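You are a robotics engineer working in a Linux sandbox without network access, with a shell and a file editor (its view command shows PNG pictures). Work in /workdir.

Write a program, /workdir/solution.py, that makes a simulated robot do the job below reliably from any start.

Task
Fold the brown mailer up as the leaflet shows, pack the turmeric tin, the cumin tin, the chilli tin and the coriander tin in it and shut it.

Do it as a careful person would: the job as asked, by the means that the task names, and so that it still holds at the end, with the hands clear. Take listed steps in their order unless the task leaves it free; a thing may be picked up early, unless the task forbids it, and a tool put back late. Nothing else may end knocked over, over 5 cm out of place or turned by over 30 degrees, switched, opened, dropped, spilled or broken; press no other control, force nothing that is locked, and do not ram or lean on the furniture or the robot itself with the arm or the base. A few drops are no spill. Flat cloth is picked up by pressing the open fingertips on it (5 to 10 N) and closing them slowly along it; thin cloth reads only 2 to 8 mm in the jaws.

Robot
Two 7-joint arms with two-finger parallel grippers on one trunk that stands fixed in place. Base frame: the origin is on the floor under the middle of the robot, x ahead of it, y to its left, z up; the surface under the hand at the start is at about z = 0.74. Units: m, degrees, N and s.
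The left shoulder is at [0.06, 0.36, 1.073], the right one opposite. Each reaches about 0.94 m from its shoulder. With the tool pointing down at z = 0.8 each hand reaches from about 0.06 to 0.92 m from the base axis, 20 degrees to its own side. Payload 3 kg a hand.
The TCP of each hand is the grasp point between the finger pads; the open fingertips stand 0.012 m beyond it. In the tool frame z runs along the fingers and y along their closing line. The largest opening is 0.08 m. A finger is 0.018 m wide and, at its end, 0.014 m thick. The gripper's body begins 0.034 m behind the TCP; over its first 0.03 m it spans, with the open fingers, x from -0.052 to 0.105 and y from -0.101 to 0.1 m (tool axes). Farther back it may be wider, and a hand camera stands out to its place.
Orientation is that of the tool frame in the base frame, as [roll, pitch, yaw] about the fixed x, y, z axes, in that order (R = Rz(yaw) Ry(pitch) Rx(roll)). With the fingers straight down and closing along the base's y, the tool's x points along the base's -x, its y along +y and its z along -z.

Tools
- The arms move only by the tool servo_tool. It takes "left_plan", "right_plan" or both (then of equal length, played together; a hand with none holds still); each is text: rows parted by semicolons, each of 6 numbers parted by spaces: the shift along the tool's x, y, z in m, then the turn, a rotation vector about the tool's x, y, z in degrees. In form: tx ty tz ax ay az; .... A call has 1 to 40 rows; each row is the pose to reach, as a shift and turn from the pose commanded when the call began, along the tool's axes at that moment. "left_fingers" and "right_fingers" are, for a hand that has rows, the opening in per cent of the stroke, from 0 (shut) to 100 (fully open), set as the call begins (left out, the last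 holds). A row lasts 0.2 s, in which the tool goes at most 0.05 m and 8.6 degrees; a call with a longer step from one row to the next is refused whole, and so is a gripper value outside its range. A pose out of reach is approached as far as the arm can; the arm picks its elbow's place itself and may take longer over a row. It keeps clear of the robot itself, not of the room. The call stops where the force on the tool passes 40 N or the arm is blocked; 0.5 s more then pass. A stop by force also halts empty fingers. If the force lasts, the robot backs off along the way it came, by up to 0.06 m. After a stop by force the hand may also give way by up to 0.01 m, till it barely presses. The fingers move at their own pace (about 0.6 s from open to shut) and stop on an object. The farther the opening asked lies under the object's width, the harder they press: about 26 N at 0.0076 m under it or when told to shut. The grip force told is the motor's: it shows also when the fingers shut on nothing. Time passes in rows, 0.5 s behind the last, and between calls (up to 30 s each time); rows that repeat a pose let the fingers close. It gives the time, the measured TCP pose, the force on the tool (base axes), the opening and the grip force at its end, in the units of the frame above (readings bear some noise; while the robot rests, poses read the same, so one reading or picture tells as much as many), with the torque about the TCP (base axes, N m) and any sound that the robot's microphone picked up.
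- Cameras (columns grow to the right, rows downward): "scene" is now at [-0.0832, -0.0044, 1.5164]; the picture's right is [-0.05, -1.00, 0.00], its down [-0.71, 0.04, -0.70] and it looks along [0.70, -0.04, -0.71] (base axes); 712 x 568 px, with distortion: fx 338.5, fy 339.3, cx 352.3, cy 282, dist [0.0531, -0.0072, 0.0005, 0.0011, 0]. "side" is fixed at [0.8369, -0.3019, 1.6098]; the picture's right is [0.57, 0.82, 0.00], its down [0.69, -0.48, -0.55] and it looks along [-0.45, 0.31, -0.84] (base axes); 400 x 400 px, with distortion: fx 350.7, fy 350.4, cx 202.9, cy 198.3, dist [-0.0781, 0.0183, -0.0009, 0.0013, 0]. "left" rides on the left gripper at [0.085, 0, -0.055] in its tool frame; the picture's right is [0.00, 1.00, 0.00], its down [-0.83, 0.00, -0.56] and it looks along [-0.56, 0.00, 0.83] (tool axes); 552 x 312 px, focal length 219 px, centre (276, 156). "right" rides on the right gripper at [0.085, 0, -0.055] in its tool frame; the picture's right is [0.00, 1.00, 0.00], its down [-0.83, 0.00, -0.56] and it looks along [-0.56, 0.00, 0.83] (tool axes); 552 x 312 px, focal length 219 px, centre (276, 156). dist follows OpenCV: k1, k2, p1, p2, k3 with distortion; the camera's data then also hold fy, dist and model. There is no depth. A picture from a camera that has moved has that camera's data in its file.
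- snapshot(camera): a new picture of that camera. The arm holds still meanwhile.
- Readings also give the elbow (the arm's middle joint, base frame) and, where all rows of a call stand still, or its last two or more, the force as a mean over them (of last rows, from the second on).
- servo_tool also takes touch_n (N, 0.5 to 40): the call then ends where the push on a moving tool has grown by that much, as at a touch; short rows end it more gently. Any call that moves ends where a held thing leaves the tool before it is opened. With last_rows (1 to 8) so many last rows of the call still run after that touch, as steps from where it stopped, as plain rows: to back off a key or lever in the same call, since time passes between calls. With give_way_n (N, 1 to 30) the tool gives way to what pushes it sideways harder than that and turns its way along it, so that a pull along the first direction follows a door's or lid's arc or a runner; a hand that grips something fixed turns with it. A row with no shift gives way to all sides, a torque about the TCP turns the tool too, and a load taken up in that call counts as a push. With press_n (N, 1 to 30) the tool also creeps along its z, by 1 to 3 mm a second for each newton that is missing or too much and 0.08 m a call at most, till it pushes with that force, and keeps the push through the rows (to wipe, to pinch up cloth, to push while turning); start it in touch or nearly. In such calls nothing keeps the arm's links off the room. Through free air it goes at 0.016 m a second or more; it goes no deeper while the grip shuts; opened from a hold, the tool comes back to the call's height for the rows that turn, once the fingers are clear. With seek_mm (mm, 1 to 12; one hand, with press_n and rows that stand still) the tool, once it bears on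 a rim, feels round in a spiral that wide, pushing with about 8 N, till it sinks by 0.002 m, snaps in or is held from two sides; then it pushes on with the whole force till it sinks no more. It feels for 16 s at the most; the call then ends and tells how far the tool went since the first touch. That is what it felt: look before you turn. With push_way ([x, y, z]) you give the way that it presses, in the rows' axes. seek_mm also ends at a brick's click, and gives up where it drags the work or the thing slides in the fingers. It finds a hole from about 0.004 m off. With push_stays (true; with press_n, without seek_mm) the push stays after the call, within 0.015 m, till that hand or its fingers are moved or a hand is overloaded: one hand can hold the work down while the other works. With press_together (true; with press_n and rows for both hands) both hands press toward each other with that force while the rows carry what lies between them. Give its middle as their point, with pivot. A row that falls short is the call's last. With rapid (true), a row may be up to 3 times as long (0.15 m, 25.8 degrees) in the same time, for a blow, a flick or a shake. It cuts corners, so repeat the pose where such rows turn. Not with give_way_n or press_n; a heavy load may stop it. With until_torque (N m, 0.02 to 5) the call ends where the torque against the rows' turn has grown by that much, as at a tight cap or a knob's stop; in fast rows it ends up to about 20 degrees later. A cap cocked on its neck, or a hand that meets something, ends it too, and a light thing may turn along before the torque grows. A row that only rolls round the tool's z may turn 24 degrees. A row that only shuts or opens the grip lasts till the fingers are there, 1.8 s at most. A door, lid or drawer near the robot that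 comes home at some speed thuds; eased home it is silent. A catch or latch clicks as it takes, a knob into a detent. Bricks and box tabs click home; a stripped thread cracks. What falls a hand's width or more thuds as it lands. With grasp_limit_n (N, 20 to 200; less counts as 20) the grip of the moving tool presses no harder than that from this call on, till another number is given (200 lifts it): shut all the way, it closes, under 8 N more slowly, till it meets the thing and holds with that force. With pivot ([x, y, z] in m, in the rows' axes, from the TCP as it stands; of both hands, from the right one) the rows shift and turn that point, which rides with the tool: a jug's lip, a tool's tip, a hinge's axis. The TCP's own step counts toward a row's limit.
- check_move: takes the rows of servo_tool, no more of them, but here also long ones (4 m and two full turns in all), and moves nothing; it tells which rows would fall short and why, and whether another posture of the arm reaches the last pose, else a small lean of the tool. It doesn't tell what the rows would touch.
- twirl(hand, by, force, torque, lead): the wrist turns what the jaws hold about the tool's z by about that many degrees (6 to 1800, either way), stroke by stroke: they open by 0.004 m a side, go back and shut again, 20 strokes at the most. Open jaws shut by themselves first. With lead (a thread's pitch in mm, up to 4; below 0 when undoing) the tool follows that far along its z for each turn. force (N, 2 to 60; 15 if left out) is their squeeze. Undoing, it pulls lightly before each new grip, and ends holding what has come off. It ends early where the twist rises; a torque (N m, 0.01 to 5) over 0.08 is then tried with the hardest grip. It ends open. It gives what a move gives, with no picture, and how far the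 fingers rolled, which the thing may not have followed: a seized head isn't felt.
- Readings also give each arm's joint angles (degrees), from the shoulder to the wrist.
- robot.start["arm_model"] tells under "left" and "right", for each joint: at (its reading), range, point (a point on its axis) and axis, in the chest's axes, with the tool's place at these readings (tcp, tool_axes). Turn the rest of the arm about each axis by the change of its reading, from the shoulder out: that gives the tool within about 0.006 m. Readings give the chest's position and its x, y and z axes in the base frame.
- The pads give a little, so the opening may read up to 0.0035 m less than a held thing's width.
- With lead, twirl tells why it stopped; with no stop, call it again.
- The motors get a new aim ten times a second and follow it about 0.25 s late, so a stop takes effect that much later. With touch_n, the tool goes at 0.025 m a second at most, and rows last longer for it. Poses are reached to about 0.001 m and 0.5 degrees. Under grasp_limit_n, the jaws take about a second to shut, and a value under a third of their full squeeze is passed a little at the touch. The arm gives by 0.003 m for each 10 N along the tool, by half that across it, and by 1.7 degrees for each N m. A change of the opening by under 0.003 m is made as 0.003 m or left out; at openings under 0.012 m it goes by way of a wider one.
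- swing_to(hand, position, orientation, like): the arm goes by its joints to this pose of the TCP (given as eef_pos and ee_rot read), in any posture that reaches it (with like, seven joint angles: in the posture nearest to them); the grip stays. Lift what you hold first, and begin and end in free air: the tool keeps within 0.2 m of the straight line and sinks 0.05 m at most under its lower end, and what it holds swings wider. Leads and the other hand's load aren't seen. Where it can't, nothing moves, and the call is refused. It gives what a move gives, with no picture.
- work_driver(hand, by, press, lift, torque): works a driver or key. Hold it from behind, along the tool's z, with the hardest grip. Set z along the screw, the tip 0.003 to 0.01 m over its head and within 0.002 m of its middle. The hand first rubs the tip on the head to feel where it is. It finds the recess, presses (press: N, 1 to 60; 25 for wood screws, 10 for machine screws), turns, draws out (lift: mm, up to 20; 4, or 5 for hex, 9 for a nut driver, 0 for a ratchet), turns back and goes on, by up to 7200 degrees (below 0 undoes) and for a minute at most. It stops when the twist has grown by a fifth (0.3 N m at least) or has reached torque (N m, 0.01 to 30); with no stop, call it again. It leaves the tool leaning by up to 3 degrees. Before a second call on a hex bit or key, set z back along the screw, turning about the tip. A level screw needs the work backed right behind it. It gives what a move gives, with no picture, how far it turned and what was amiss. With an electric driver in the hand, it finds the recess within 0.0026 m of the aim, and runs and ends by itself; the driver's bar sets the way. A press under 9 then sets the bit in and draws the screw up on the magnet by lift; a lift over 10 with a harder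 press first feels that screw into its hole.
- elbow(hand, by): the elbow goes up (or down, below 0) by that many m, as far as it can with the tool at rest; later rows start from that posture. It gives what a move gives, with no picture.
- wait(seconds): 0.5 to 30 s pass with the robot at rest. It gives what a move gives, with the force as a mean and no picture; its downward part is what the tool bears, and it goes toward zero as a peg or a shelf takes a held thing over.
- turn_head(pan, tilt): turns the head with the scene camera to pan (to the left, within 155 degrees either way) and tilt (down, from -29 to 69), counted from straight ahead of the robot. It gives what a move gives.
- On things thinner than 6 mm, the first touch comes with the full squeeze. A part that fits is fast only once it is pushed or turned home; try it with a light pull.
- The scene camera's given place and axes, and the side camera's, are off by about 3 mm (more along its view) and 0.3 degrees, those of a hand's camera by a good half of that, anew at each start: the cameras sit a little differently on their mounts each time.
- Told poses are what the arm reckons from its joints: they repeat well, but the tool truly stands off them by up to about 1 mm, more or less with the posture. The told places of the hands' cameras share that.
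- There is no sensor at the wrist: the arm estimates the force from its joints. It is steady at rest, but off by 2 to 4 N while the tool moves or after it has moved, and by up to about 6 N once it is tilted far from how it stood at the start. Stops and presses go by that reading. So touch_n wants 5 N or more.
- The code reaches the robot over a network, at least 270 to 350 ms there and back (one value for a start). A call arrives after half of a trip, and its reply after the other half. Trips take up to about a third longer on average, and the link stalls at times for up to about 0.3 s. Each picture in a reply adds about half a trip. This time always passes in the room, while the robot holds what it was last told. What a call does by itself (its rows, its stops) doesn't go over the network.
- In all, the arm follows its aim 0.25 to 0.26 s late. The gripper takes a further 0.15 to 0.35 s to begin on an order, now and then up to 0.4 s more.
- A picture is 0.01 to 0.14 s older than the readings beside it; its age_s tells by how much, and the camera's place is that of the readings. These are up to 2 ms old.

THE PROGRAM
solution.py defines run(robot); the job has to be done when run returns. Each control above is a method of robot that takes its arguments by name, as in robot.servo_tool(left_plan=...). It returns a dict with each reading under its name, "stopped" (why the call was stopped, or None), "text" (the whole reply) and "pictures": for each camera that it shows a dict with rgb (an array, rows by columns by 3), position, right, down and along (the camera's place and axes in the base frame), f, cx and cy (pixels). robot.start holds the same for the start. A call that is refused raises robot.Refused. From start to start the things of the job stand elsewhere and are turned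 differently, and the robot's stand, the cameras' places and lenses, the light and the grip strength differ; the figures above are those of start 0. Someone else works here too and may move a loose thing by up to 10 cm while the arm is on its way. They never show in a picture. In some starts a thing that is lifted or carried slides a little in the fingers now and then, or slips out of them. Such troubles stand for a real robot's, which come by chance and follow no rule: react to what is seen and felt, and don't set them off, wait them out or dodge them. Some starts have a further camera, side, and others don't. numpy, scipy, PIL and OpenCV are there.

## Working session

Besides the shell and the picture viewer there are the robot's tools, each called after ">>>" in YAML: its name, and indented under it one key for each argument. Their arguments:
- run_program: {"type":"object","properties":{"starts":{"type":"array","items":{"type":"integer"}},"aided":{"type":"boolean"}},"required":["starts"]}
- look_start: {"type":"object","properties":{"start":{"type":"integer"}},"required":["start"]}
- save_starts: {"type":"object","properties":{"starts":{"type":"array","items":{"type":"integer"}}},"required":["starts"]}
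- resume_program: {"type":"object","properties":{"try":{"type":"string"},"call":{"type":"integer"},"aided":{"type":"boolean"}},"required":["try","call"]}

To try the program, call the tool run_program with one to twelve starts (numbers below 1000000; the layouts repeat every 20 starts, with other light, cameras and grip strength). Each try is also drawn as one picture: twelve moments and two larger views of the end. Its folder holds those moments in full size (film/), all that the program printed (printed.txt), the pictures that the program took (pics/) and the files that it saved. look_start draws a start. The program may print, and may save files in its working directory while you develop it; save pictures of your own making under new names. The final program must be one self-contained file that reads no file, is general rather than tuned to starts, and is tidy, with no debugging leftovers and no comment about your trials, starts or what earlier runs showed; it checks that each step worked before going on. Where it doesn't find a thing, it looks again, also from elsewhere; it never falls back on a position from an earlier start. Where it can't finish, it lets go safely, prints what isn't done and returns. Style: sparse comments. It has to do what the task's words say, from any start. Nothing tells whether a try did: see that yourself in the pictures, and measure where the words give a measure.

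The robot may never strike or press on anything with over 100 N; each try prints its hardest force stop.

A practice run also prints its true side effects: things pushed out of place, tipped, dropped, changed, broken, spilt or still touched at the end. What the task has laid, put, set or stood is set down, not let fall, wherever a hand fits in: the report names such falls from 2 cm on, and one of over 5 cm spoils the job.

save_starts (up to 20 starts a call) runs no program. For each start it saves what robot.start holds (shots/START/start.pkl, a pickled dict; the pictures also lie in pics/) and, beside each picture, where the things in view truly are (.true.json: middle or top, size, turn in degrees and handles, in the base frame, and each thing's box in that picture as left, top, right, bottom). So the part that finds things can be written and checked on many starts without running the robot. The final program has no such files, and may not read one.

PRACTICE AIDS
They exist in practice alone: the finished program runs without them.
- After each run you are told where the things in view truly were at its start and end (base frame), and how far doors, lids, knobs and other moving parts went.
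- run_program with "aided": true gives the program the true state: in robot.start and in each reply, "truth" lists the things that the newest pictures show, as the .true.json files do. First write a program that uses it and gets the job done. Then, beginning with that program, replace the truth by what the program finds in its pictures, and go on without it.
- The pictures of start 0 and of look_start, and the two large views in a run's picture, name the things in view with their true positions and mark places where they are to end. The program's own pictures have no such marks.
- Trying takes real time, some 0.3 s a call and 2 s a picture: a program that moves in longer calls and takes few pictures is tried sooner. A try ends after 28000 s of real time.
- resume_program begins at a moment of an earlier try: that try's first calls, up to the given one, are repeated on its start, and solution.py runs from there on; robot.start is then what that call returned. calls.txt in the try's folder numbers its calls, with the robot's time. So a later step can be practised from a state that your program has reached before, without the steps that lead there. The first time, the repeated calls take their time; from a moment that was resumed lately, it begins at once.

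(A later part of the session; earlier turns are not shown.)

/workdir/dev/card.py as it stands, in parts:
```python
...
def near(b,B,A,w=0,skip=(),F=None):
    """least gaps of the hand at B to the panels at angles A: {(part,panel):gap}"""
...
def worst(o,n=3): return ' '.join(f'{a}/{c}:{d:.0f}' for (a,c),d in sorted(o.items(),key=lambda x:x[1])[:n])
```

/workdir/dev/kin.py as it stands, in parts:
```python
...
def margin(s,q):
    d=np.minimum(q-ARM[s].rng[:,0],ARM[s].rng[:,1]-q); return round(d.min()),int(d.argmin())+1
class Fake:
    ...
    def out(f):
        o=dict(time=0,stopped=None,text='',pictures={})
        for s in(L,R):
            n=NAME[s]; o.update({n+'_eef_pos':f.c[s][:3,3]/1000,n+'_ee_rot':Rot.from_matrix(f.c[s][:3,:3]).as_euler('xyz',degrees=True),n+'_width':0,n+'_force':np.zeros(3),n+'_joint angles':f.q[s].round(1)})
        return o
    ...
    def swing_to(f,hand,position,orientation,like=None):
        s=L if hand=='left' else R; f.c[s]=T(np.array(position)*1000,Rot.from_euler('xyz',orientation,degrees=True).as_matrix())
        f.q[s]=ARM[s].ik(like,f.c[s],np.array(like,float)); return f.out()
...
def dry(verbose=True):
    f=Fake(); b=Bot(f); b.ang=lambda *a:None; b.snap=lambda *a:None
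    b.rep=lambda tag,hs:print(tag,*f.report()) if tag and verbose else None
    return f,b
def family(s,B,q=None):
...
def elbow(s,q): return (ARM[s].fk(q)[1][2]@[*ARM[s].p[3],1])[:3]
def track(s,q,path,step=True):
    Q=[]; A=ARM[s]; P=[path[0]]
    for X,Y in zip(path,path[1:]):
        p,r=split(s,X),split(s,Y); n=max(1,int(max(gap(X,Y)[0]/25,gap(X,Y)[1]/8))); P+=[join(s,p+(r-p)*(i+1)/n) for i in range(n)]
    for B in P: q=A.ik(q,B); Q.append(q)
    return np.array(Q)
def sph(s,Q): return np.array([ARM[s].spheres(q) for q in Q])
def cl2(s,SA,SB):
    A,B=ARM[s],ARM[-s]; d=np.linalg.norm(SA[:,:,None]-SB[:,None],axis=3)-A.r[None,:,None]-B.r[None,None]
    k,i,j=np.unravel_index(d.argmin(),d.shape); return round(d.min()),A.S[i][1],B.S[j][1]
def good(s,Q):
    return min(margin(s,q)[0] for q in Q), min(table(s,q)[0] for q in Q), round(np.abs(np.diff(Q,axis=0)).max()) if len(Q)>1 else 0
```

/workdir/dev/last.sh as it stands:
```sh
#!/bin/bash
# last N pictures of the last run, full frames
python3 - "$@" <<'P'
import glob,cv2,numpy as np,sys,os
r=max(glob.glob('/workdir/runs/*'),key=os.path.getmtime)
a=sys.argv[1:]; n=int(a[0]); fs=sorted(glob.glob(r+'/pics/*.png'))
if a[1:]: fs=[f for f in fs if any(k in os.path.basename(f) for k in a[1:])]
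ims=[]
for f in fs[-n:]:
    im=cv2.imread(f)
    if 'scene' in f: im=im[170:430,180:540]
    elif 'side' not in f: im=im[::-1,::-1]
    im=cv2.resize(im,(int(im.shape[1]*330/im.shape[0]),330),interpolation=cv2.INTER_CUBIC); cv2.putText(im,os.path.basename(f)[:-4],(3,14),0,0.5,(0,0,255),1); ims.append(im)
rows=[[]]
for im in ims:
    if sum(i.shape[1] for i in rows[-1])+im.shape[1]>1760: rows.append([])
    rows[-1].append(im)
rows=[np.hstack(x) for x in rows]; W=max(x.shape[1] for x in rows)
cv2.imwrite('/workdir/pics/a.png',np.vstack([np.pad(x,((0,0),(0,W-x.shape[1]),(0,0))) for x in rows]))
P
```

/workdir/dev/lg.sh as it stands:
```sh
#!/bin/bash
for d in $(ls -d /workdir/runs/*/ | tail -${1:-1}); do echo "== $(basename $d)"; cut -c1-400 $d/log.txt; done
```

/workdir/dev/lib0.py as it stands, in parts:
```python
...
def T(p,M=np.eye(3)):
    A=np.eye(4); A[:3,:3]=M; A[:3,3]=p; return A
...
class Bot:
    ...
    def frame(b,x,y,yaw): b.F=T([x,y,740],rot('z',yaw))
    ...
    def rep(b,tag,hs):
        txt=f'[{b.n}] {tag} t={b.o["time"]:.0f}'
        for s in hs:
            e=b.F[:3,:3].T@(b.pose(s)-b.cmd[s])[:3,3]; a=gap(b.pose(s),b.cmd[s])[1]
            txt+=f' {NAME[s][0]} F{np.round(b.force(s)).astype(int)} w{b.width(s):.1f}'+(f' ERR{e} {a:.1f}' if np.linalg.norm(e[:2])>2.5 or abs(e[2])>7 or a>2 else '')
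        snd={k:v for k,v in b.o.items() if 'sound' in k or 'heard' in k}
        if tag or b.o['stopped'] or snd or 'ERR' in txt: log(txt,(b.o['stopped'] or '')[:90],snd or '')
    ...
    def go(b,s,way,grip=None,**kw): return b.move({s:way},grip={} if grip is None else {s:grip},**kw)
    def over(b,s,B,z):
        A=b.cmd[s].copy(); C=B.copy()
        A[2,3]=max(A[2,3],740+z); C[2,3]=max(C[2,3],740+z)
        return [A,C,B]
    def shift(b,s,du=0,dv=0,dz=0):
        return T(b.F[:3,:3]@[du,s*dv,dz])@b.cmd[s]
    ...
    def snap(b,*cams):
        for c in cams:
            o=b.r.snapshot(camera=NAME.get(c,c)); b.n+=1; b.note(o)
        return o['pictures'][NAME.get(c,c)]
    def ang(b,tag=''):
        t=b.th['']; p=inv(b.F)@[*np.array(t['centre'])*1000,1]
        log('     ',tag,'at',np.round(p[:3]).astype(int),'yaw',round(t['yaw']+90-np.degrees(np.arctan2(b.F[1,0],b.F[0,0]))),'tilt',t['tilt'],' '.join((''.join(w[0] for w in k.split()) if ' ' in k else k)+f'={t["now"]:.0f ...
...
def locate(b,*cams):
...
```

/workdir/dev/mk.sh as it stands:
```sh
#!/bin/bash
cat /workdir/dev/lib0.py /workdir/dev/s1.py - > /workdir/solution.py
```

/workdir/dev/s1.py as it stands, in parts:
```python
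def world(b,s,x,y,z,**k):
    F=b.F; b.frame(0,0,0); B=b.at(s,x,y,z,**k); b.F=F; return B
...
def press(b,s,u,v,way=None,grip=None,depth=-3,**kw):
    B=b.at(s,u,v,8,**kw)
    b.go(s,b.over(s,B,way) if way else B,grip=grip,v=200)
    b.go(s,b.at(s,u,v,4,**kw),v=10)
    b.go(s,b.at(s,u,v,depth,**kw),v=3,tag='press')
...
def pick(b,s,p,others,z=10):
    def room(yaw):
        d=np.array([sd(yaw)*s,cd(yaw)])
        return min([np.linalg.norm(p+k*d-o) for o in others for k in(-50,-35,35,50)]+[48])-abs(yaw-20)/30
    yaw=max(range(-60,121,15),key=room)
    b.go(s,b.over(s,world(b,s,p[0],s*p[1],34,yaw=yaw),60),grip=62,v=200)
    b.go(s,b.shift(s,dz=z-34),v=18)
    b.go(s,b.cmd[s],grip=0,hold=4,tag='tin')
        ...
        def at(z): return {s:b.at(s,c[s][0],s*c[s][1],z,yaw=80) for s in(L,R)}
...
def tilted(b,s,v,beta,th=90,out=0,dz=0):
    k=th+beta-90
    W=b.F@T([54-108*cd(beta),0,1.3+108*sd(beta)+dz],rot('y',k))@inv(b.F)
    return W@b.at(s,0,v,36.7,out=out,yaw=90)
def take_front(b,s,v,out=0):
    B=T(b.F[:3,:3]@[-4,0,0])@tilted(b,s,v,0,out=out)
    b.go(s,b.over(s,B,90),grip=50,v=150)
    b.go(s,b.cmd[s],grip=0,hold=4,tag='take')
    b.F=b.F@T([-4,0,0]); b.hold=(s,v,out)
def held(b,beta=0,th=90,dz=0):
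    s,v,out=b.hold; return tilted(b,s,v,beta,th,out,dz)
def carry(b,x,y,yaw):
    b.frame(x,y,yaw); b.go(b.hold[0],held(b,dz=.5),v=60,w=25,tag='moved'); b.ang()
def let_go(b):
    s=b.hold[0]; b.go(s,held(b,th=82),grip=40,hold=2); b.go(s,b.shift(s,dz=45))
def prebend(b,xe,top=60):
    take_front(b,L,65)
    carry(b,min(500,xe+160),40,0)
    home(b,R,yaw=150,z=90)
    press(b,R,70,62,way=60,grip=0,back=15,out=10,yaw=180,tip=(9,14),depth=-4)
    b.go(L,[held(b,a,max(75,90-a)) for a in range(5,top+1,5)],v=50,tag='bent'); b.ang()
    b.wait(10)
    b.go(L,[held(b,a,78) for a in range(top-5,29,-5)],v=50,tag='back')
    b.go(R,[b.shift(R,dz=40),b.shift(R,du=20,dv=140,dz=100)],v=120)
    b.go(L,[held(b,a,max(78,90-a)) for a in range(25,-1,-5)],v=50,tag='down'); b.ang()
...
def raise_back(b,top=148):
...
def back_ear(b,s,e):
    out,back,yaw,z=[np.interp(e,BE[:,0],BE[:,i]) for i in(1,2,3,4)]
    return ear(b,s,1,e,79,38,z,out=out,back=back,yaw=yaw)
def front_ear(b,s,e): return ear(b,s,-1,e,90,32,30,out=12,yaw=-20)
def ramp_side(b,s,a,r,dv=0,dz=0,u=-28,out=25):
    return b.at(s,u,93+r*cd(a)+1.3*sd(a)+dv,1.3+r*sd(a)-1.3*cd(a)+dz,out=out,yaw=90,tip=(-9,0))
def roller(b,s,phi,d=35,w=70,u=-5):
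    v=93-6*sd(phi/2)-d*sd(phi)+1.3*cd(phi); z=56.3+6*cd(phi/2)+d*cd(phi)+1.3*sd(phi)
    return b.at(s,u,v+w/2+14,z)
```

```bash
cd /workdir; cat > dev/d1.py <<'E'
import sys; sys.path.insert(0,'/workdir/dev')
from card import *
exec(open('/workdir/dev/s1.py').read())
f,b=dry(False)
def fam(s,yaw):
    B=world(b,s,520,270,130,yaw=yaw); return B,[q for q in family(s,B) if margin(s,q)[0]>10 and elbow(s,q)[2]>1230]
B,Fm=fam(L,45)
for q in Fm: print(q.round(),elbow(L,q).round())
up=lambda X,z=70:T([0,0,z])@X
b.frame(500,0,0)
paths=dict(back=[back_ear(b,L,e) for e in range(-14,170,14)],front=[front_ear(b,L,e) for e in range(-20,170,20)],
     ramp=[ramp_side(b,L,a,100) for a in range(5,95,20)],roll=[roller(b,L,a) for a in range(0,135,20)]+[b.at(L,-5,90,25)])
BR,FR=fam(R,45)
for name,H,ks in(('side',b.at(R,0,194,0,yaw=90),['back']),('grip12',tilted(b,R,60,0,out=12),['front','ramp','roll']),('grip0',tilted(b,R,60,0),['front','ramp','roll'])):
  for k in ks:
    print(name,k)
    TR=[track(L,q,[B,up(paths[k][0])]+paths[k]) for q in Fm]; SS=[sph(L,Q[len(Q)//3::2]) for Q in TR]
    print('  margin',[good(L,Q)[0] for Q in TR],'jump',[good(L,Q)[2] for Q in TR])
    for i,q in enumerate(FR):
        if i%2: continue
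        Q=track(R,q,[BR,up(H),H]); S=sph(R,Q[-1:]); print('  ',i,good(R,Q)[0],[cl2(L,X,S)[0] for X in SS])
E
time python3 dev/d1.py
```

```text
[-74.  54.  84. 138. -68.  61.  11.] [ 210.  589. 1251.]
[-73.  45.  81. 139. -61.  53.   7.] [ 207.  559. 1287.]
[-71.  37.  79. 139. -54.  47.   3.] [ 203.  525. 1316.]
[-68.  29.  76. 140. -46.  42.  -2.] [ 198.  491. 1339.]
[-65.  23.  72. 141. -37.  37.  -7.] [ 193.  458. 1355.]
[-59.  17.  67. 142. -29.  34. -13.] [ 189.  428. 1365.]
[-52.  13.  61. 143. -22.  33. -18.] [ 185.  404. 1372.]
[-44.  10.  53. 143. -16.  32. -22.] [ 182.  386. 1375.]
[-35.   9.  45. 143. -12.  31. -26.] [ 179.  373. 1377.]
[-25.   7.  35. 143.  -8.  31. -28.] [ 178.  363. 1378.]
[-16.   7.  26. 144.  -6.  31. -30.] [ 176.  355. 1378.]
[ -6.   6.  16. 144.  -3.  30. -31.] [ 175.  348. 1378.]
[  4.   6.   7. 144.  -1.  30. -33.] [ 174.  342. 1379.]
[ 14.   6.  -3. 144.   1.  30. -34.] [ 173.  336. 1379.]
[ 24.   6. -12. 144.   3.  30. -36.] [ 171.  330. 1379.]
[ 34.   6. -22. 144.   5.  31. -37.] [ 170.  324. 1378.]
[ 43.   7. -32. 143.   7.  31. -39.] [ 169.  317. 1378.]
[ 53.   8. -41. 143.  10.  31. -41.] [ 167.  308. 1377.]
[ 63.  10. -50. 143.  14.  31. -44.] [ 164.  296. 1376.]
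[ 71.  12. -58. 143.  19.  32. -48.] [ 161.  280. 1373.]
[ 79.  15. -65. 143.  26.  34. -52.] [ 156.  259. 1368.]
[ 85.  20. -70. 142.  34.  36. -58.] [ 150.  232. 1360.]
[ 89.  27. -74. 141.  42.  40. -64.] [ 142.  200. 1346.]
[ 92.  34. -78. 140.  51.  45. -69.] [ 133.  167. 1326.]
[ 94.  42. -80. 139.  58.  51. -74.] [ 124.  134. 1300.]
[ 96.  50. -83. 138.  65.  58. -77.] [ 116.  103. 1266.]
side back
  margin [14, 18, 14, 22, 22, 22, 22, 22, 22, 22, 22, 22, 23, 26, 29, 30, 31, 31, 31, 31, 31, 32, 33, 34, 35, 36] jump [18, 18, 18, 15, 15, 16, 17, 18, 19, 20, 21, 23, 30, 31, 32, 30, 27, 26, 24, 24, 23, 23, 22, 22, 22, 21]
   0 35 [99, 99, 99, 99, 99, 99, 99, 99, 99, 99, 99, 99, 99, 99, 99, 99, 99, 97, 95, 92, 90, 87, 85, 82, 80, 79]
   2 34 [99, 99, 99, 99, 99, 99, 99, 99, 99, 99, 99, 99, 99, 99, 99, 99, 99, 97, 95, 92, 90, 87, 85, 82, 80, 79]
   4 32 [99, 99, 99, 99, 99, 99, 99, 99, 99, 99, 99, 99, 99, 99, 99, 99, 99, 97, 95, 92, 90, 87, 85, 82, 80, 79]
   6 31 [99, 99, 99, 99, 99, 99, 99, 99, 99, 99, 99, 99, 99, 99, 99, 99, 99, 97, 95, 92, 90, 87, 85, 82, 80, 79]
   8 31 [99, 99, 99, 99, 99, 99, 99, 99, 99, 99, 97, 95, 94, 94, 94, 93, 92, 91, 90, 88, 87, 86, 85, 82, 80, 79]
   10 30 [99, 99, 99, 99, 99, 99, 99, 99, 88, 79, 75, 73, 72, 72, 72, 71, 70, 69, 68, 67, 66, 65, 64, 63, 63, 63]
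   12 30 [99, 99, 99, 99, 99, 99, 89, 73, 60, 51, 46, 44, 44, 44, 44, 43, 42, 41, 40, 38, 37, 37, 36, 35, 35, 35]
   14 30 [99, 99, 99, 99, 99, 82, 62, 46, 32, 23, 17, 15, 15, 15, 14, 14, 13, 11, 10, 8, 7, 6, 6, 5, 5, 4]
   16 30 [73, 73, 73, 73, 73, 64, 45, 27, 13, 2, -4, -7, -7, -7, -8, -8, -10, -12, -14, -15, -17, -18, -19, -20, -21, -21]
   18 31 [53, 53, 53, 53, 53, 53, 38, 20, 5, -7, -14, -17, -17, -17, -18, -19, -20, -23, -25, -27, -29, -31, -33, -35, -36, -36]
   20 31 [40, 40, 40, 40, 40, 40, 37, 20, 4, -8, -15, -18, -19, -19, -19, -21, -22, -25, -28, -30, -33, -35, -37, -39, -41, -42]
   22 33 [28, 28, 28, 28, 28, 28, 28, 23, 8, -4, -11, -15, -16, -16, -16, -17, -19, -22, -25, -27, -30, -33, -35, -38, -40, -41]
   24 35 [19, 19, 19, 19, 19, 19, 19, 17, 3, -8, -15, -18, -18, -18, -19, -20, -22, -24, -28, -31, -33, -35, -37, -38, -38, -38]
grip12 front
  margin [18, 23, 23, 22, 21, 21, 21, 21, 21, 21, 22, 22, 22, 22, 23, 23, 23, 23, 24, 24, 25, 26, 27, 28, 28, 28] jump [11, 11, 15, 17, 17, 17, 16, 14, 11, 9, 8, 8, 8, 8, 9, 11, 13, 14, 15, 15, 13, 11, 10, 9, 9, 9]
   0 33 [40, 40, 40, 40, 40, 40, 40, 40, 40, 40, 40, 40, 40, 40, 40, 40, 40, 36, 31, 28, 26, 25, 24, 23, 23, 23]
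   2 33 [40, 40, 40, 40, 40, 40, 40, 40, 40, 40, 40, 40, 40, 40, 40, 40, 40, 36, 31, 28, 26, 25, 24, 23, 23, 23]
   4 31 [40, 40, 40, 40, 40, 40, 40, 40, 40, 40, 40, 40, 40, 40, 40, 40, 40, 36, 31, 28, 26, 25, 24, 23, 23, 23]
   6 29 [40, 40, 40, 40, 40, 40, 40, 40, 40, 40, 40, 40, 40, 40, 40, 40, 40, 36, 31, 28, 26, 25, 24, 23, 23, 23]
   8 28 [40, 40, 40, 40, 40, 40, 40, 40, 40, 40, 40, 40, 40, 40, 40, 40, 40, 36, 31, 28, 26, 25, 24, 23, 23, 23]
   10 28 [40, 40, 40, 40, 40, 40, 40, 40, 40, 40, 40, 40, 40, 40, 40, 40, 40, 36, 31, 28, 26, 25, 24, 23, 23, 23]
   12 28 [40, 40, 40, 40, 40, 40, 40, 40, 40, 40, 40, 35, 27, 22, 19, 19, 19, 21, 23, 25, 26, 25, 21, 17, 10, 2]
   14 28 [40, 40, 40, 40, 40, 40, 40, 40, 37, 27, 16, 6, -3, -9, -11, -12, -11, -8, -6, -3, -1, -2, -7, -14, -21, -28]
   16 29 [40, 40, 40, 40, 40, 40, 37, 29, 21, 11, -1, -13, -23, -30, -33, -34, -33, -30, -27, -24, -23, -22, -29, -36, -43, -49]
   18 29 [40, 40, 40, 40, 40, 38, 30, 22, 13, 3, -9, -22, -33, -41, -46, -48, -47, -45, -42, -38, -35, -35, -42, -50, -57, -60]
   20 30 [40, 40, 40, 40, 40, 35, 27, 19, 10, 0, -12, -25, -37, -47, -54, -56, -56, -54, -51, -47, -44, -43, -49, -57, -63, -63]
   22 31 [34, 34, 34, 34, 34, 33, 25, 17, 9, -2, -14, -27, -40, -51, -58, -63, -63, -62, -58, -55, -52, -50, -54, -60, -65, -61]
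   24 33 [28, 28, 28, 28, 28, 28, 24, 17, 8, -2, -14, -28, -41, -52, -61, -67, -69, -68, -65, -62, -59, -57, -55, -58, -62, -65]
grip12 ramp
  margin [22, 29, 28, 27, 26, 25, 24, 23, 22, 22, 24, 25, 26, 27, 27, 27, 27, 28, 28, 28, 28, 29, 29, 29, 29, 30] jump [8, 7, 7, 8, 9, 10, 10, 10, 11, 13, 14, 16, 16, 16, 16, 16, 16, 16, 15, 15, 15, 14, 14, 13, 12, 11]
   0 33 [122, 122, 122, 122, 122, 122, 122, 122, 122, 122, 122, 122, 122, 122, 122, 122, 122, 122, 122, 122, 122, 122, 122, 122, 122, 122]
   2 33 [122, 122, 122, 122, 122, 122, 122, 122, 122, 122, 122, 122, 122, 122, 122, 122, 122, 122, 122, 122, 122, 122, 122, 122, 122, 122]
   4 31 [122, 122, 122, 122, 122, 122, 122, 122, 122, 122, 122, 122, 122, 122, 122, 122, 122, 122, 122, 122, 122, 122, 122, 122, 122, 122]
   6 29 [122, 122, 122, 122, 122, 122, 122, 122, 122, 122, 122, 122, 122, 122, 122, 122, 122, 122, 122, 122, 122, 122, 122, 122, 122, 122]
   8 28 [122, 122, 122, 122, 122, 122, 122, 122, 122, 122, 122, 122, 122, 122, 122, 122, 122, 122, 122, 122, 122, 122, 122, 122, 122, 122]
   10 28 [122, 122, 122, 122, 122, 122, 122, 122, 122, 122, 122, 122, 122, 122, 122, 122, 122, 122, 122, 122, 122, 122, 122, 122, 122, 122]
   12 28 [122, 122, 122, 122, 122, 122, 122, 122, 122, 118, 111, 110, 111, 112, 113, 114, 114, 115, 116, 116, 117, 117, 118, 119, 120, 121]
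   14 28 [122, 122, 122, 122, 122, 122, 122, 122, 103, 88, 80, 80, 80, 81, 82, 83, 84, 85, 85, 86, 86, 87, 88, 89, 90, 91]
   16 29 [122, 122, 122, 122, 122, 122, 122, 105, 86, 69, 61, 59, 60, 60, 61, 62, 63, 63, 64, 64, 65, 65, 66, 67, 68, 69]
   18 29 [114, 114, 114, 114, 114, 114, 114, 97, 77, 59, 50, 47, 47, 48, 49, 49, 50, 50, 51, 51, 52, 52, 53, 54, 55, 56]
   20 30 [107, 107, 107, 107, 107, 107, 107, 93, 73, 54, 44, 40, 40, 41, 41, 42, 42, 43, 43, 44, 44, 45, 45, 46, 47, 48]
   22 31 [101, 101, 101, 101, 101, 101, 101, 90, 70, 51, 39, 35, 35, 35, 35, 36, 36, 37, 37, 37, 38, 38, 39, 40, 40, 41]
   24 33 [96, 96, 96, 96, 96, 96, 96, 86, 64, 43, 33, 31, 30, 30, 31, 31, 31, 32, 32, 32, 33, 33, 33, 34, 35, 29]
grip12 roll
  margin [36, 35, 34, 33, 32, 32, 31, 31, 31, 31, 30, 30, 30, 30, 30, 30, 31, 31, 31, 31, 31, 32, 33, 34, 35, 33] jump [11, 11, 10, 11, 11, 11, 11, 12, 12, 12, 12, 12, 12, 12, 13, 13, 13, 13, 14, 13, 12, 11, 11, 11, 12, 12]
   0 33 [41, 41, 41, 41, 41, 41, 41, 41, 41, 41, 41, 41, 41, 41, 41, 41, 41, 41, 41, 39, 30, 24, 19, 16, 14, 12]
   2 33 [41, 41, 41, 41, 41, 41, 41, 41, 41, 41, 41, 41, 41, 41, 41, 41, 41, 41, 41, 39, 30, 24, 19, 16, 14, 12]
   4 31 [41, 41, 41, 41, 41, 41, 41, 41, 41, 41, 41, 41, 41, 41, 41, 41, 41, 41, 41, 39, 30, 24, 19, 16, 14, 12]
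   6 29 [41, 41, 41, 41, 41, 41, 41, 41, 41, 41, 41, 41, 41, 41, 41, 41, 41, 41, 41, 39, 30, 24, 19, 16, 14, 12]
   8 28 [41, 41, 41, 41, 41, 41, 41, 41, 41, 41, 41, 41, 41, 41, 41, 41, 41, 41, 41, 39, 30, 24, 19, 16, 14, 12]
   10 28 [41, 41, 41, 41, 41, 41, 41, 41, 41, 41, 41, 41, 41, 41, 41, 41, 41, 41, 41, 39, 30, 24, 19, 16, 14, 12]
   12 28 [41, 41, 41, 41, 41, 41, 41, 41, 41, 41, 41, 41, 41, 41, 41, 37, 29, 24, 20, 19, 18, 13, 8, 3, -4, -11]
   14 28 [41, 41, 41, 41, 41, 41, 41, 41, 41, 41, 41, 41, 34, 25, 15, 6, -2, -7, -10, -11, -11, -16, -20, -25, -33, -39]
   16 29 [41, 41, 41, 41, 41, 41, 41, 41, 41, 41, 33, 24, 15, 6, -4, -14, -22, -29, -32, -33, -32, -34, -40, -47, -52, -56]
   18 29 [41, 41, 41, 41, 41, 41, 41, 41, 39, 32, 23, 14, 5, -4, -14, -25, -34, -41, -46, -47, -46, -44, -53, -61, -62, -61]
   20 30 [41, 41, 41, 41, 41, 41, 41, 39, 34, 27, 19, 10, 0, -9, -19, -30, -40, -48, -54, -56, -55, -52, -60, -67, -65, -62]
   22 31 [41, 41, 41, 41, 41, 41, 40, 36, 30, 23, 16, 7, -3, -12, -22, -33, -44, -53, -60, -63, -63, -59, -64, -65, -70, -60]
   24 33 [41, 41, 41, 41, 41, 41, 38, 34, 28, 21, 14, 5, -4, -14, -24, -35, -46, -56, -64, -68, -70, -66, -62, -64, -69, -62]
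grip0 front
  margin [18, 23, 23, 22, 21, 21, 21, 21, 21, 21, 22, 22, 22, 22, 23, 23, 23, 23, 24, 24, 25, 26, 27, 28, 28, 28] jump [11, 11, 15, 17, 17, 17, 16, 14, 11, 9, 8, 8, 8, 8, 9, 11, 13, 14, 15, 15, 13, 11, 10, 9, 9, 9]
   0 35 [31, 31, 31, 31, 31, 31, 31, 31, 31, 31, 31, 31, 31, 25, 14, 5, -2, -8, -13, -16, -19, -20, -22, -22, -23, -23]
   2 34 [31, 31, 31, 31, 31, 31, 31, 31, 31, 31, 31, 31, 31, 25, 14, 5, -2, -8, -13, -16, -19, -20, -22, -22, -23, -23]
   4 32 [31, 31, 31, 31, 31, 31, 31, 31, 31, 31, 31, 31, 31, 25, 14, 5, -2, -8, -13, -16, -19, -20, -22, -22, -23, -23]
   6 30 [31, 31, 31, 31, 31, 31, 31, 31, 31, 31, 31, 31, 31, 25, 14, 5, -2, -8, -13, -16, -19, -20, -22, -22, -23, -23]
   8 30 [31, 31, 31, 31, 31, 31, 31, 31, 31, 31, 31, 31, 31, 25, 14, 5, -2, -8, -13, -16, -19, -20, -22, -22, -23, -23]
   10 30 [31, 31, 31, 31, 31, 31, 31, 31, 31, 31, 31, 31, 31, 25, 14, 5, -2, -8, -13, -16, -19, -20, -22, -22, -23, -23]
   12 29 [31, 31, 31, 31, 31, 31, 31, 31, 31, 31, 31, 31, 31, 25, 14, 5, -2, -8, -13, -16, -19, -20, -22, -22, -23, -23]
   14 29 [31, 31, 31, 31, 31, 31, 31, 31, 31, 31, 31, 26, 19, 15, 14, 5, -2, -8, -13, -16, -19, -20, -22, -22, -23, -23]
   16 30 [31, 31, 31, 31, 31, 31, 31, 31, 29, 21, 11, 3, -3, -6, -6, -4, -2, -8, -13, -16, -19, -20, -22, -22, -23, -30]
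   18 30 [31, 31, 31, 31, 31, 31, 24, 17, 9, 0, -9, -18, -23, -25, -23, -23, -23, -21, -20, -18, -19, -20, -22, -26, -37, -49]
   20 30 [31, 31, 31, 31, 28, 17, 9, 1, -7, -16, -26, -35, -40, -41, -38, -40, -39, -38, -36, -34, -33, -31, -30, -38, -50, -60]
   22 32 [31, 31, 31, 29, 14, 3, -5, -13, -21, -31, -41, -51, -57, -57, -52, -55, -55, -54, -52, -50, -48, -47, -46, -46, -61, -66]
   24 34 [26, 26, 26, 18, 4, -7, -15, -23, -32, -42, -54, -65, -73, -72, -65, -67, -69, -69, -68, -66, -64, -62, -61, -64, -80, -72]
grip0 ramp
  margin [22, 29, 28, 27, 26, 25, 24, 23, 22, 22, 24, 25, 26, 27, 27, 27, 27, 28, 28, 28, 28, 29, 29, 29, 29, 30] jump [8, 7, 7, 8, 9, 10, 10, 10, 11, 13, 14, 16, 16, 16, 16, 16, 16, 16, 15, 15, 15, 14, 14, 13, 12, 11]
   0 35 [107, 107, 107, 107, 107, 107, 107, 107, 107, 107, 96, 86, 81, 78, 77, 76, 75, 74, 74, 73, 73, 73, 72, 72, 72, 71]
   2 34 [107, 107, 107, 107, 107, 107, 107, 107, 107, 107, 96, 86, 81, 78, 77, 76, 75, 74, 74, 73, 73, 73, 72, 72, 72, 71]
   4 32 [107, 107, 107, 107, 107, 107, 107, 107, 107, 107, 96, 86, 81, 78, 77, 76, 75, 74, 74, 73, 73, 73, 72, 72, 72, 71]
   6 30 [107, 107, 107, 107, 107, 107, 107, 107, 107, 107, 96, 86, 81, 78, 77, 76, 75, 74, 74, 73, 73, 73, 72, 72, 72, 71]
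   8 30 [107, 107, 107, 107, 107, 107, 107, 107, 107, 107, 96, 86, 81, 78, 77, 76, 75, 74, 74, 73, 73, 73, 72, 72, 72, 71]
   10 30 [107, 107, 107, 107, 107, 107, 107, 107, 107, 107, 96, 86, 81, 78, 77, 76, 75, 74, 74, 73, 73, 73, 72, 72, 72, 71]
   12 29 [107, 107, 107, 107, 107, 107, 107, 107, 107, 107, 96, 86, 81, 78, 77, 76, 75, 74, 74, 73, 73, 73, 72, 72, 72, 71]
   14 29 [107, 107, 107, 107, 107, 107, 107, 107, 107, 107, 96, 86, 81, 78, 77, 76, 75, 74, 74, 73, 73, 73, 72, 72, 72, 71]
   16 30 [107, 107, 107, 107, 107, 107, 107, 107, 100, 87, 83, 85, 81, 78, 77, 76, 75, 74, 74, 73, 73, 73, 72, 72, 72, 71]
   18 30 [107, 107, 107, 107, 107, 107, 107, 97, 81, 69, 65, 67, 69, 71, 73, 74, 75, 74, 74, 73, 73, 73, 72, 72, 72, 71]
   20 30 [100, 100, 100, 100, 100, 100, 99, 83, 66, 54, 51, 53, 55, 57, 59, 60, 61, 62, 63, 64, 64, 65, 65, 66, 67, 62]
   22 32 [86, 86, 86, 86, 86, 86, 86, 70, 53, 41, 38, 39, 42, 44, 45, 47, 48, 49, 49, 50, 50, 51, 51, 52, 53, 41]
   24 34 [74, 74, 74, 74, 74, 74, 74, 58, 40, 28, 26, 27, 30, 32, 33, 34, 35, 36, 36, 37, 37, 37, 38, 39, 34, 6]
grip0 roll
  margin [36, 35, 34, 33, 32, 32, 31, 31, 31, 31, 30, 30, 30, 30, 30, 30, 31, 31, 31, 31, 31, 32, 33, 34, 35, 33] jump [11, 11, 10, 11, 11, 11, 11, 12, 12, 12, 12, 12, 12, 12, 13, 13, 13, 13, 14, 13, 12, 11, 11, 11, 12, 12]
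   0 35 [30, 30, 30, 30, 30, 30, 30, 30, 30, 30, 30, 30, 30, 30, 30, 30, 30, 18, 7, -4, -13, -21, -26, -29, -31, -33]
   2 34 [30, 30, 30, 30, 30, 30, 30, 30, 30, 30, 30, 30, 30, 30, 30, 30, 30, 18, 7, -4, -13, -21, -26, -29, -31, -33]
   4 32 [30, 30, 30, 30, 30, 30, 30, 30, 30, 30, 30, 30, 30, 30, 30, 30, 30, 18, 7, -4, -13, -21, -26, -29, -31, -33]
   6 30 [30, 30, 30, 30, 30, 30, 30, 30, 30, 30, 30, 30, 30, 30, 30, 30, 30, 18, 7, -4, -13, -21, -26, -29, -31, -33]
   8 30 [30, 30, 30, 30, 30, 30, 30, 30, 30, 30, 30, 30, 30, 30, 30, 30, 30, 18, 7, -4, -13, -21, -26, -29, -31, -33]
   10 30 [30, 30, 30, 30, 30, 30, 30, 30, 30, 30, 30, 30, 30, 30, 30, 30, 30, 18, 7, -4, -13, -21, -26, -29, -31, -33]
   12 29 [30, 30, 30, 30, 30, 30, 30, 30, 30, 30, 30, 30, 30, 30, 30, 30, 30, 18, 7, -4, -13, -21, -26, -29, -31, -33]
   14 29 [30, 30, 30, 30, 30, 30, 30, 30, 30, 30, 30, 30, 30, 30, 30, 28, 22, 18, 7, -4, -13, -21, -26, -29, -31, -33]
   16 30 [30, 30, 30, 30, 30, 30, 30, 30, 30, 30, 30, 30, 30, 23, 14, 6, 1, -2, -3, -4, -13, -21, -26, -29, -33, -44]
   18 30 [30, 30, 30, 30, 30, 30, 30, 30, 30, 30, 29, 21, 12, 2, -7, -14, -19, -21, -20, -16, -13, -21, -26, -38, -51, -64]
   20 30 [30, 30, 30, 30, 30, 30, 30, 30, 27, 21, 13, 5, -5, -15, -24, -31, -35, -36, -33, -28, -21, -26, -38, -50, -61, -63]
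   22 32 [30, 30, 30, 30, 30, 26, 23, 19, 13, 6, -2, -10, -21, -31, -40, -48, -51, -51, -47, -39, -33, -31, -43, -59, -64, -61]
   24 34 [30, 30, 28, 22, 17, 14, 11, 6, 1, -6, -14, -23, -34, -45, -55, -64, -68, -65, -58, -51, -46, -41, -48, -76, -77, -71]
real	0m11.816s
user	0m10.595s
sys	0m0.581s
```

```bash
cd /workdir
python3 - <<'P'
s=open('dev/s1.py').read()
s+='''LIKE=[-56,15,64,142,-25,33,-15]
def rest(b,s,z=150):
    B=world(b,s,520,280,z,yaw=45); A=b.cmd[s].copy(); A[2,3]=max(A[2,3],740+110)
    b.go(s,[A,B],v=220,w=42)
    b.o=b.r.swing_to(hand=NAME[s],position=(B[:3,3]/1000).tolist(),orientation=Rot.from_matrix(B[:3,:3]).as_euler('xyz',degrees=True).tolist(),like=LIKE); b.n+=1
    b.rep('rest',[s])
def do_front_ear(b,s,top=160):
    B=front_ear(b,s,-18)
    b.go(s,b.over(s,B,90),grip=0,v=200)
    b.go(s,[front_ear(b,s,e) for e in range(-10,top+1,10)],v=50,tag='fe',hold=5); b.snap('side'); b.ang()
    b.go(s,[front_ear(b,s,top-25),T([0,0,60])@front_ear(b,s,top-25)],v=100); b.ang()
def do_back_ear(b,s,top=160):
    B=back_ear(b,s,-14); out=T(b.F[:3,:3]@[0,s*55,30])
    b.go(s,[out@B,B],grip=0,v=120,tag='be0')
    for lo,hi in((-10,50),(60,110),(120,top)):
        b.go(s,[back_ear(b,s,e) for e in range(lo,hi+1,10)],v=50,tag=f'be{hi}'); b.snap('side'); b.ang()
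    B=back_ear(b,s,130)
    b.go(s,[B,T(b.F[:3,:3]@[-20,0,55])@B,b.at(s,-30,200,130,yaw=30)],v=100); b.ang()
def hold_side(b,s): press(b,s,0,194,way=70,grip=50,yaw=90,depth=-4)
'''
open('dev/s1.py','w').write(s)
P
dev/mk.sh <<'E'
def main(b):
    rest(b,L); rest(b,R)
    locate(b,'side',L,R)
    prebend(b,234)
    raise_back(b)
    rest(b,L); rest(b,R)
    take_front(b,R,60,out=12); carry(b,500,0,0); b.snap('side'); b.ang()
E
```

```text
(no output)
```

>>> resume_program:
  try: "022_start8"
  call: 68
  aided: true

```text
start 8: the program ran to its end; ended at 182 s after 11 calls; force stops 1, the hardest at 40 N; side effects: kit front is still touched; picture: runs/025_start8/film.png
truly, at the start (base frame, m): brown mailer middle [0.36, -0.059, 0.741], turned -74.0 degrees; turmeric tin middle [0.498, 0.28, 0.753], turned 157.0 degrees; brown mailer inside top [0.363, -0.058, 0.743], turned -74.0 degrees; cumin tin middle [0.472, 0.191, 0.753], turned 104.0 degrees; chilli tin middle [0.506, -0.215, 0.753], turned -12.0 degrees; coriander tin middle [0.645, -0.335, 0.753], turned -128.0 degrees; brown mailer left lid wing middle [0.488, 0.083, 0.741], turned to 0.0 degrees (shut 90.0, open 0.0); brown mailer left back ear middle [0.406, 0.072, 0.741], turned to 0.0 degrees (shut 90.0, open 0.0); brown mailer tuck flap middle [0.589, 0.005, 0.741], turned to -0.0 degrees (shut 90.0, open 0.0); brown mailer right inner wall middle [0.409, -0.235, 0.741], turned to 0.0 degrees (shut 90.0, open 0.0); leaflet middle [0.735, -0.014, 0.887], turned -89.0 degrees; brown mailer lid middle [0.515, -0.016, 0.741], turned to -0.0 degrees (shut 90.0, open 0.0); brown mailer left inner wall middle [0.311, 0.116, 0.741], turned to 0.0 degrees (shut 90.0,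 open 0.0); brown mailer right wall top middle [0.401, -0.205, 0.741], turned to 0.0 degrees (shut 90.0, open 0.0); brown mailer left wall top middle [0.319, 0.087, 0.741], turned to 0.0 degrees (shut 90.0, open 0.0); brown mailer right back ear middle [0.467, -0.147, 0.741], turned to 0.0 degrees (shut 90.0, open 0.0)
truly, at the end (base frame, m): brown mailer middle [0.317, 0.071, 0.742], turned -94.0 degrees; turmeric tin middle [0.609, 0.29, 0.753], turned -158.0 degrees; brown mailer inside top [0.321, 0.071, 0.743], turned -94.0 degrees; cumin tin middle [0.555, 0.193, 0.753], turned 108.0 degrees; chilli tin middle [0.58, -0.289, 0.753], turned -27.0 degrees; coriander tin middle [0.645, -0.335, 0.753], turned -128.0 degrees; brown mailer left front ear middle [0.271, 0.188, 0.768], turned to 0.0 degrees (shut 90.0, open 0.0); brown mailer front wall middle [0.263, 0.075, 0.769], turned to 89.6 degrees (shut 90.0, open 0.0); brown mailer left outer wall middle [0.326, 0.192, 0.742], turned to 0.1 degrees (shut 90.0, open 0.0); brown mailer left wall top middle [0.328, 0.222, 0.742], turned to 0.1 degrees (shut 90.0, open 0.0); brown mailer left inner wall middle [0.33, 0.253, 0.742], turned to -0.0 degrees (shut 90.0, open 0.0); brown mailer left back ear middle [0.405, 0.178, 0.742], turned to 0.1 degrees (shut 90.0, open 0.0); brown mailer back wall middle [0.398, 0.065, 0.742], turned to 0.1 degrees (shut 90.0, open 0.0); brown mailer right front ear middle [0.255, -0.038, 0.768], turned to 0.0 degrees (shut 90.0, open 0.0); brown mailer right outer wall middle [0.308, -0.05, 0.742], turned to 0.0 degrees (shut 90.0, open 0.0); brown mailer left lid wing middle [0.486, 0.161, 0.742], turned to 0.1 degrees (shut 90.0, open 0.0)
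truly, parts that move: brown mailer left lid wing turns from 90 (shut) to 0 (open) degrees: 0 at the start, 0 to 0.1 on the way, 0.1 at the end; brown mailer left back ear turns from 90 (shut) to 0 (open) degrees: 0 at the start, 0 to 0.1 on the way, 0.1 at the end; brown mailer tuck flap turns from 90 (shut) to 0 (open) degrees: -0 at the start, -0 to -0 on the way, 0 at the end; brown mailer right inner wall turns from 90 (shut) to 0 (open) degrees: 0 at the start, 0 to 0 on the way, 0 at the end; brown mailer lid turns from 90 (shut) to 0 (open) degrees: -0 at the start, -0 to -0 on the way, 0 at the end; brown mailer left inner wall turns from 90 (shut) to 0 (open) degrees: 0 at the start, 0 to 0 on the way, -0 at the end; brown mailer right wall top turns from 90 (shut) to 0 (open) degrees: 0 at the start, 0 to 0 on the way, 0 at the end; brown mailer left wall top turns from 90 (shut) to 0 (open) degrees: 0 at the start, 0 to 0.1 on the way, 0.1 at the end
```

```bash
cd /workdir; dev/lg.sh; dev/last.sh 5
```

```text
== 025_start8
[2] rest t=166 l F[0 0 0] w80.1  
[4] rest t=171 r F[ 0 -1  1] w0.0  
frame 321.1 70.1 -4.3
       at [0 0 2] yaw 0 tilt 0 
[9] take t=180 l F[1 1 0] w2.6 stopped in row 5 (left hand): the force on the tool passed its limit at 40 N (the readings 
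   !! ["left joints allow a turn about the tool's z of: [140.0, -220.0]", 'stops so far: 1, the hardest at 40 N', 'stopped in row 5 (left hand): the force on the tool passed its limit at 40 N (the readings are from after the stop); the commanded pose is now the measured one'] [[-87.1, -9.3, 147.4, 167.9, 48.9, 6.5, -82.3], [-61.4, 9.4, 69.8, 143.2, -15.2, 34.8, -24.5]]
HALT
```

```bash
cd /workdir; python3 - <<'P'
s=open('dev/s1.py').read()
a=s.index('def take_front'); c=s.index('def held')
s=s[:a]+'''def take_front(b,s,v,out=0,th=79):
    b.hold=(s,v,out); B=held(b,th=th)
    b.go(s,b.over(s,B,90),grip=40,v=150)
    b.go(s,b.cmd[s],grip=0,hold=4,tag='take')
    b.go(s,held(b,dz=.3),w=20)
'''+s[c:]
s=s.replace("b.go(s,held(b,th=82),grip=40,hold=2)","b.go(s,held(b,th=81,dz=.3),w=25); b.go(s,b.cmd[s],grip=30,hold=2)")
a=s.index('def prebend'); c=s.index('def ear')
t=s[a:c].replace('b,L,','b,P,').replace('b,R,','b,H,').replace('(L,','(P,').replace('(R,','(H,').replace('xe+160),40','xe+160),-40')
s=s[:a]+'P,H=R,L\n'+t+s[c:]
open('dev/s1.py','w').write(s)
P
dev/mk.sh <<'E'
def main(b):
    b.frame(321.1,70.1,-4.3)
    prebend(b,234)
    raise_back(b)
    rest(b,L); rest(b,R)
    take_front(b,L,60,out=12); carry(b,500,0,0); b.snap('side'); b.ang()
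E
grep -n swing runs/025_start8/calls.txt
```

```text
70:70 165.6 s swing_to
72:72 171.4 s swing_to
```

>>> resume_program:
  try: "025_start8"
  call: 73
  aided: true

```text
start 8: the program ran to its end; ended at 311 s after 42 calls; force stops 0; side effects: kit front is still touched; picture: runs/026_start8/film.png
truly, at the start (base frame, m): brown mailer middle [0.36, -0.059, 0.741], turned -74.0 degrees; turmeric tin middle [0.498, 0.28, 0.753], turned 157.0 degrees; brown mailer inside top [0.363, -0.058, 0.743], turned -74.0 degrees; cumin tin middle [0.472, 0.191, 0.753], turned 104.0 degrees; chilli tin middle [0.506, -0.215, 0.753], turned -12.0 degrees; coriander tin middle [0.645, -0.335, 0.753], turned -128.0 degrees; brown mailer left lid wing middle [0.488, 0.083, 0.741], turned to 0.0 degrees (shut 90.0, open 0.0); brown mailer left back ear middle [0.406, 0.072, 0.741], turned to 0.0 degrees (shut 90.0, open 0.0); brown mailer tuck flap middle [0.589, 0.005, 0.741], turned to -0.0 degrees (shut 90.0, open 0.0); brown mailer right inner wall middle [0.409, -0.235, 0.741], turned to 0.0 degrees (shut 90.0, open 0.0); leaflet middle [0.735, -0.014, 0.887], turned -89.0 degrees; brown mailer lid middle [0.515, -0.016, 0.741], turned to -0.0 degrees (shut 90.0, open 0.0); brown mailer left inner wall middle [0.311, 0.116, 0.741], turned to 0.0 degrees (shut 90.0, open 0.0); brown mailer right wall top middle [0.401, -0.205, 0.741], turned to 0.0 degrees (shut 90.0, open 0.0); brown mailer left wall top middle [0.319, 0.087, 0.741], turned to 0.0 degrees (shut 90.0, open 0.0); brown mailer right back ear middle [0.467, -0.147, 0.741], turned to 0.0 degrees (shut 90.0, open 0.0)
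truly, at the end (base frame, m): brown mailer middle [0.5, -0.001, 0.743], turned -90.0 degrees; turmeric tin middle [0.609, 0.29, 0.753], turned -158.0 degrees; brown mailer inside top [0.504, -0.001, 0.744], turned -90.0 degrees; cumin tin middle [0.569, 0.195, 0.753], turned 101.0 degrees; chilli tin middle [0.58, -0.289, 0.753], turned -27.0 degrees; coriander tin middle [0.645, -0.335, 0.753], turned -128.0 degrees; brown mailer left front ear middle [0.446, 0.112, 0.768], turned to 0.1 degrees (shut 90.0, open 0.0); brown mailer front wall middle [0.446, -0.001, 0.77], turned to 89.5 degrees (shut 90.0, open 0.0); brown mailer left outer wall middle [0.5, 0.12, 0.742], turned to 0.5 degrees (shut 90.0, open 0.0); brown mailer left wall top middle [0.5, 0.15, 0.742], turned to -0.1 degrees (shut 90.0, open 0.0); brown mailer left back ear middle [0.56, 0.112, 0.767], turned to -1.2 degrees (shut 90.0, open 0.0); brown mailer back wall middle [0.56, -0.001, 0.769], turned to 78.5 degrees (shut 90.0, open 0.0); brown mailer left inner wall middle [0.5, 0.181, 0.742], turned to 0.1 degrees (shut 90.0, open 0.0); brown mailer left lid wing middle [0.572, 0.101, 0.848], turned to 0.6 degrees (shut 90.0, open 0.0); brown mailer lid middle [0.573, -0.001, 0.848], turned to 4.2 degrees (shut 90.0, open 0.0); brown mailer right front ear middle [0.446, -0.115, 0.77], turned to 0.0 degrees (shut 90.0, open 0.0)
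truly, parts that move: brown mailer left lid wing turns from 90 (shut) to 0 (open) degrees: 0 at the start, 0 to 0.6 on the way, 0.6 at the end; brown mailer left back ear turns from 90 (shut) to 0 (open) degrees: 0 at the start, -3.6 to 0.8 on the way, -1.2 at the end; brown mailer tuck flap turns from 90 (shut) to 0 (open) degrees: -0 at the start, -0 to 2.2 on the way, 1.5 at the end; brown mailer right inner wall turns from 90 (shut) to 0 (open) degrees: 0 at the start, 0 to 0 on the way, -0 at the end; brown mailer lid turns from 90 (shut) to 0 (open) degrees: -0 at the start, -0 to 15.8 on the way, 4.2 at the end; brown mailer left inner wall turns from 90 (shut) to 0 (open) degrees: 0 at the start, 0 to 0.1 on the way, 0.1 at the end; brown mailer right wall top turns from 90 (shut) to 0 (open) degrees: 0 at the start, 0 to 0.1 on the way, 0.1 at the end; brown mailer left wall top turns from 90 (shut) to 0 (open) degrees: 0 at the start, -0.1 to 0.1 on the way, -0.1 at the end
```

```bash
cd /workdir; dev/lg.sh; dev/last.sh 5
```

```text
== 026_start8
[2] take t=179 r F[ 0 -1  1] w2.9  
[4] moved t=184 r F[-1  0  0] w2.9  
       at [ 2 -1  2] yaw 0 tilt 0 fw=89
[8] press t=197 l F[-6  4 24] w0.0 ERR[ 1.  -0.6  9.2] 0.3  
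[9] bent t=202 r F[-2 -2 -1] w2.9  
       at [30 -1 48] yaw 0 tilt 58 bw=58 fw=76 low=2
[11] back t=216 r F[ 2 -2  0] w2.9  
[13] down t=221 r F[ 0 -1  2] w2.9  
       at [ 2 -1  2] yaw 0 tilt 0 bw=30? fw=89
[16] press t=231 l F[-2  3 24] w50.4  
[21] behind t=241 r F[0 0 2] w0.0  
[22] 92 t=245 r F[ 2 -2  0] w0.0  
       at [ 0 -1  2] yaw -1 tilt 0 bw=84 fw=79? lid=11
[24] 124 t=248 r F[2 0 0] w0.0  
       at [ 0 -1  2] yaw -1 tilt 0 bw=84? fw=79 lid=10
[26] 148 t=251 r F[2 0 1] w0.0  
       at [ 0 -1  2] yaw -1 tilt 0 bw=84? fw=79 lbe=-2 lid=16 tf=2
       at [ 1 -2  2] yaw -1 tilt 0 bw=84? fw=79 lbe=-4 lid=15 tf=2
[29] off t=287 r F[0 0 0] w0.0  
       at [ 0 -1  1] yaw -1 tilt 0 bw=80? fw=79? lid=5? tf=2?
[35] rest t=297 l F[ 0 -1  0] w50.4  
[37] rest t=300 r F[ 0  0 -1] w0.0  
[39] take t=306 l F[1 0 2] w2.9  
[41] moved t=310 l F[0 0 0] w2.9  
       at [ 0 -1  3] yaw 0 tilt 1 bw=78 fw=90 lid=4 tf=2?
       at [ 0 -1  3] yaw 0 tilt 1 bw=78 fw=90 lid=4 tf=2?
```

```bash
cd /workdir
tail -2 runs/026_start8/calls.txt
dev/mk.sh <<'E'
def main(b):
    b.frame(500,0,0); b.hold=(L,60,12)
    b.go(L,held(b,dz=-1),v=5)
    do_front_ear(b,R)
    b.go(R,b.at(R,-30,220,120,yaw=30),v=200)
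    let_go(b); rest(b,L)
    pick(b,L,np.array([569,195]),[np.array([609,290]),np.array([540,190])])
    b.go(L,b.shift(L,dz=35),v=80); b.go(L,world(b,L,600,380,45),v=150); b.go(L,b.shift(L,dz=-31),v=40); b.go(L,b.shift(L,dz=-3.5),v=10)
    b.go(L,b.cmd[L],grip=56,hold=2); b.go(L,b.shift(L,dz=50))
    hold_side(b,L)
    do_back_ear(b,R)
    b.snap('side',R); b.ang()
E
```

```text
114 310.5 s servo_tool
115 310.9 s snapshot
```

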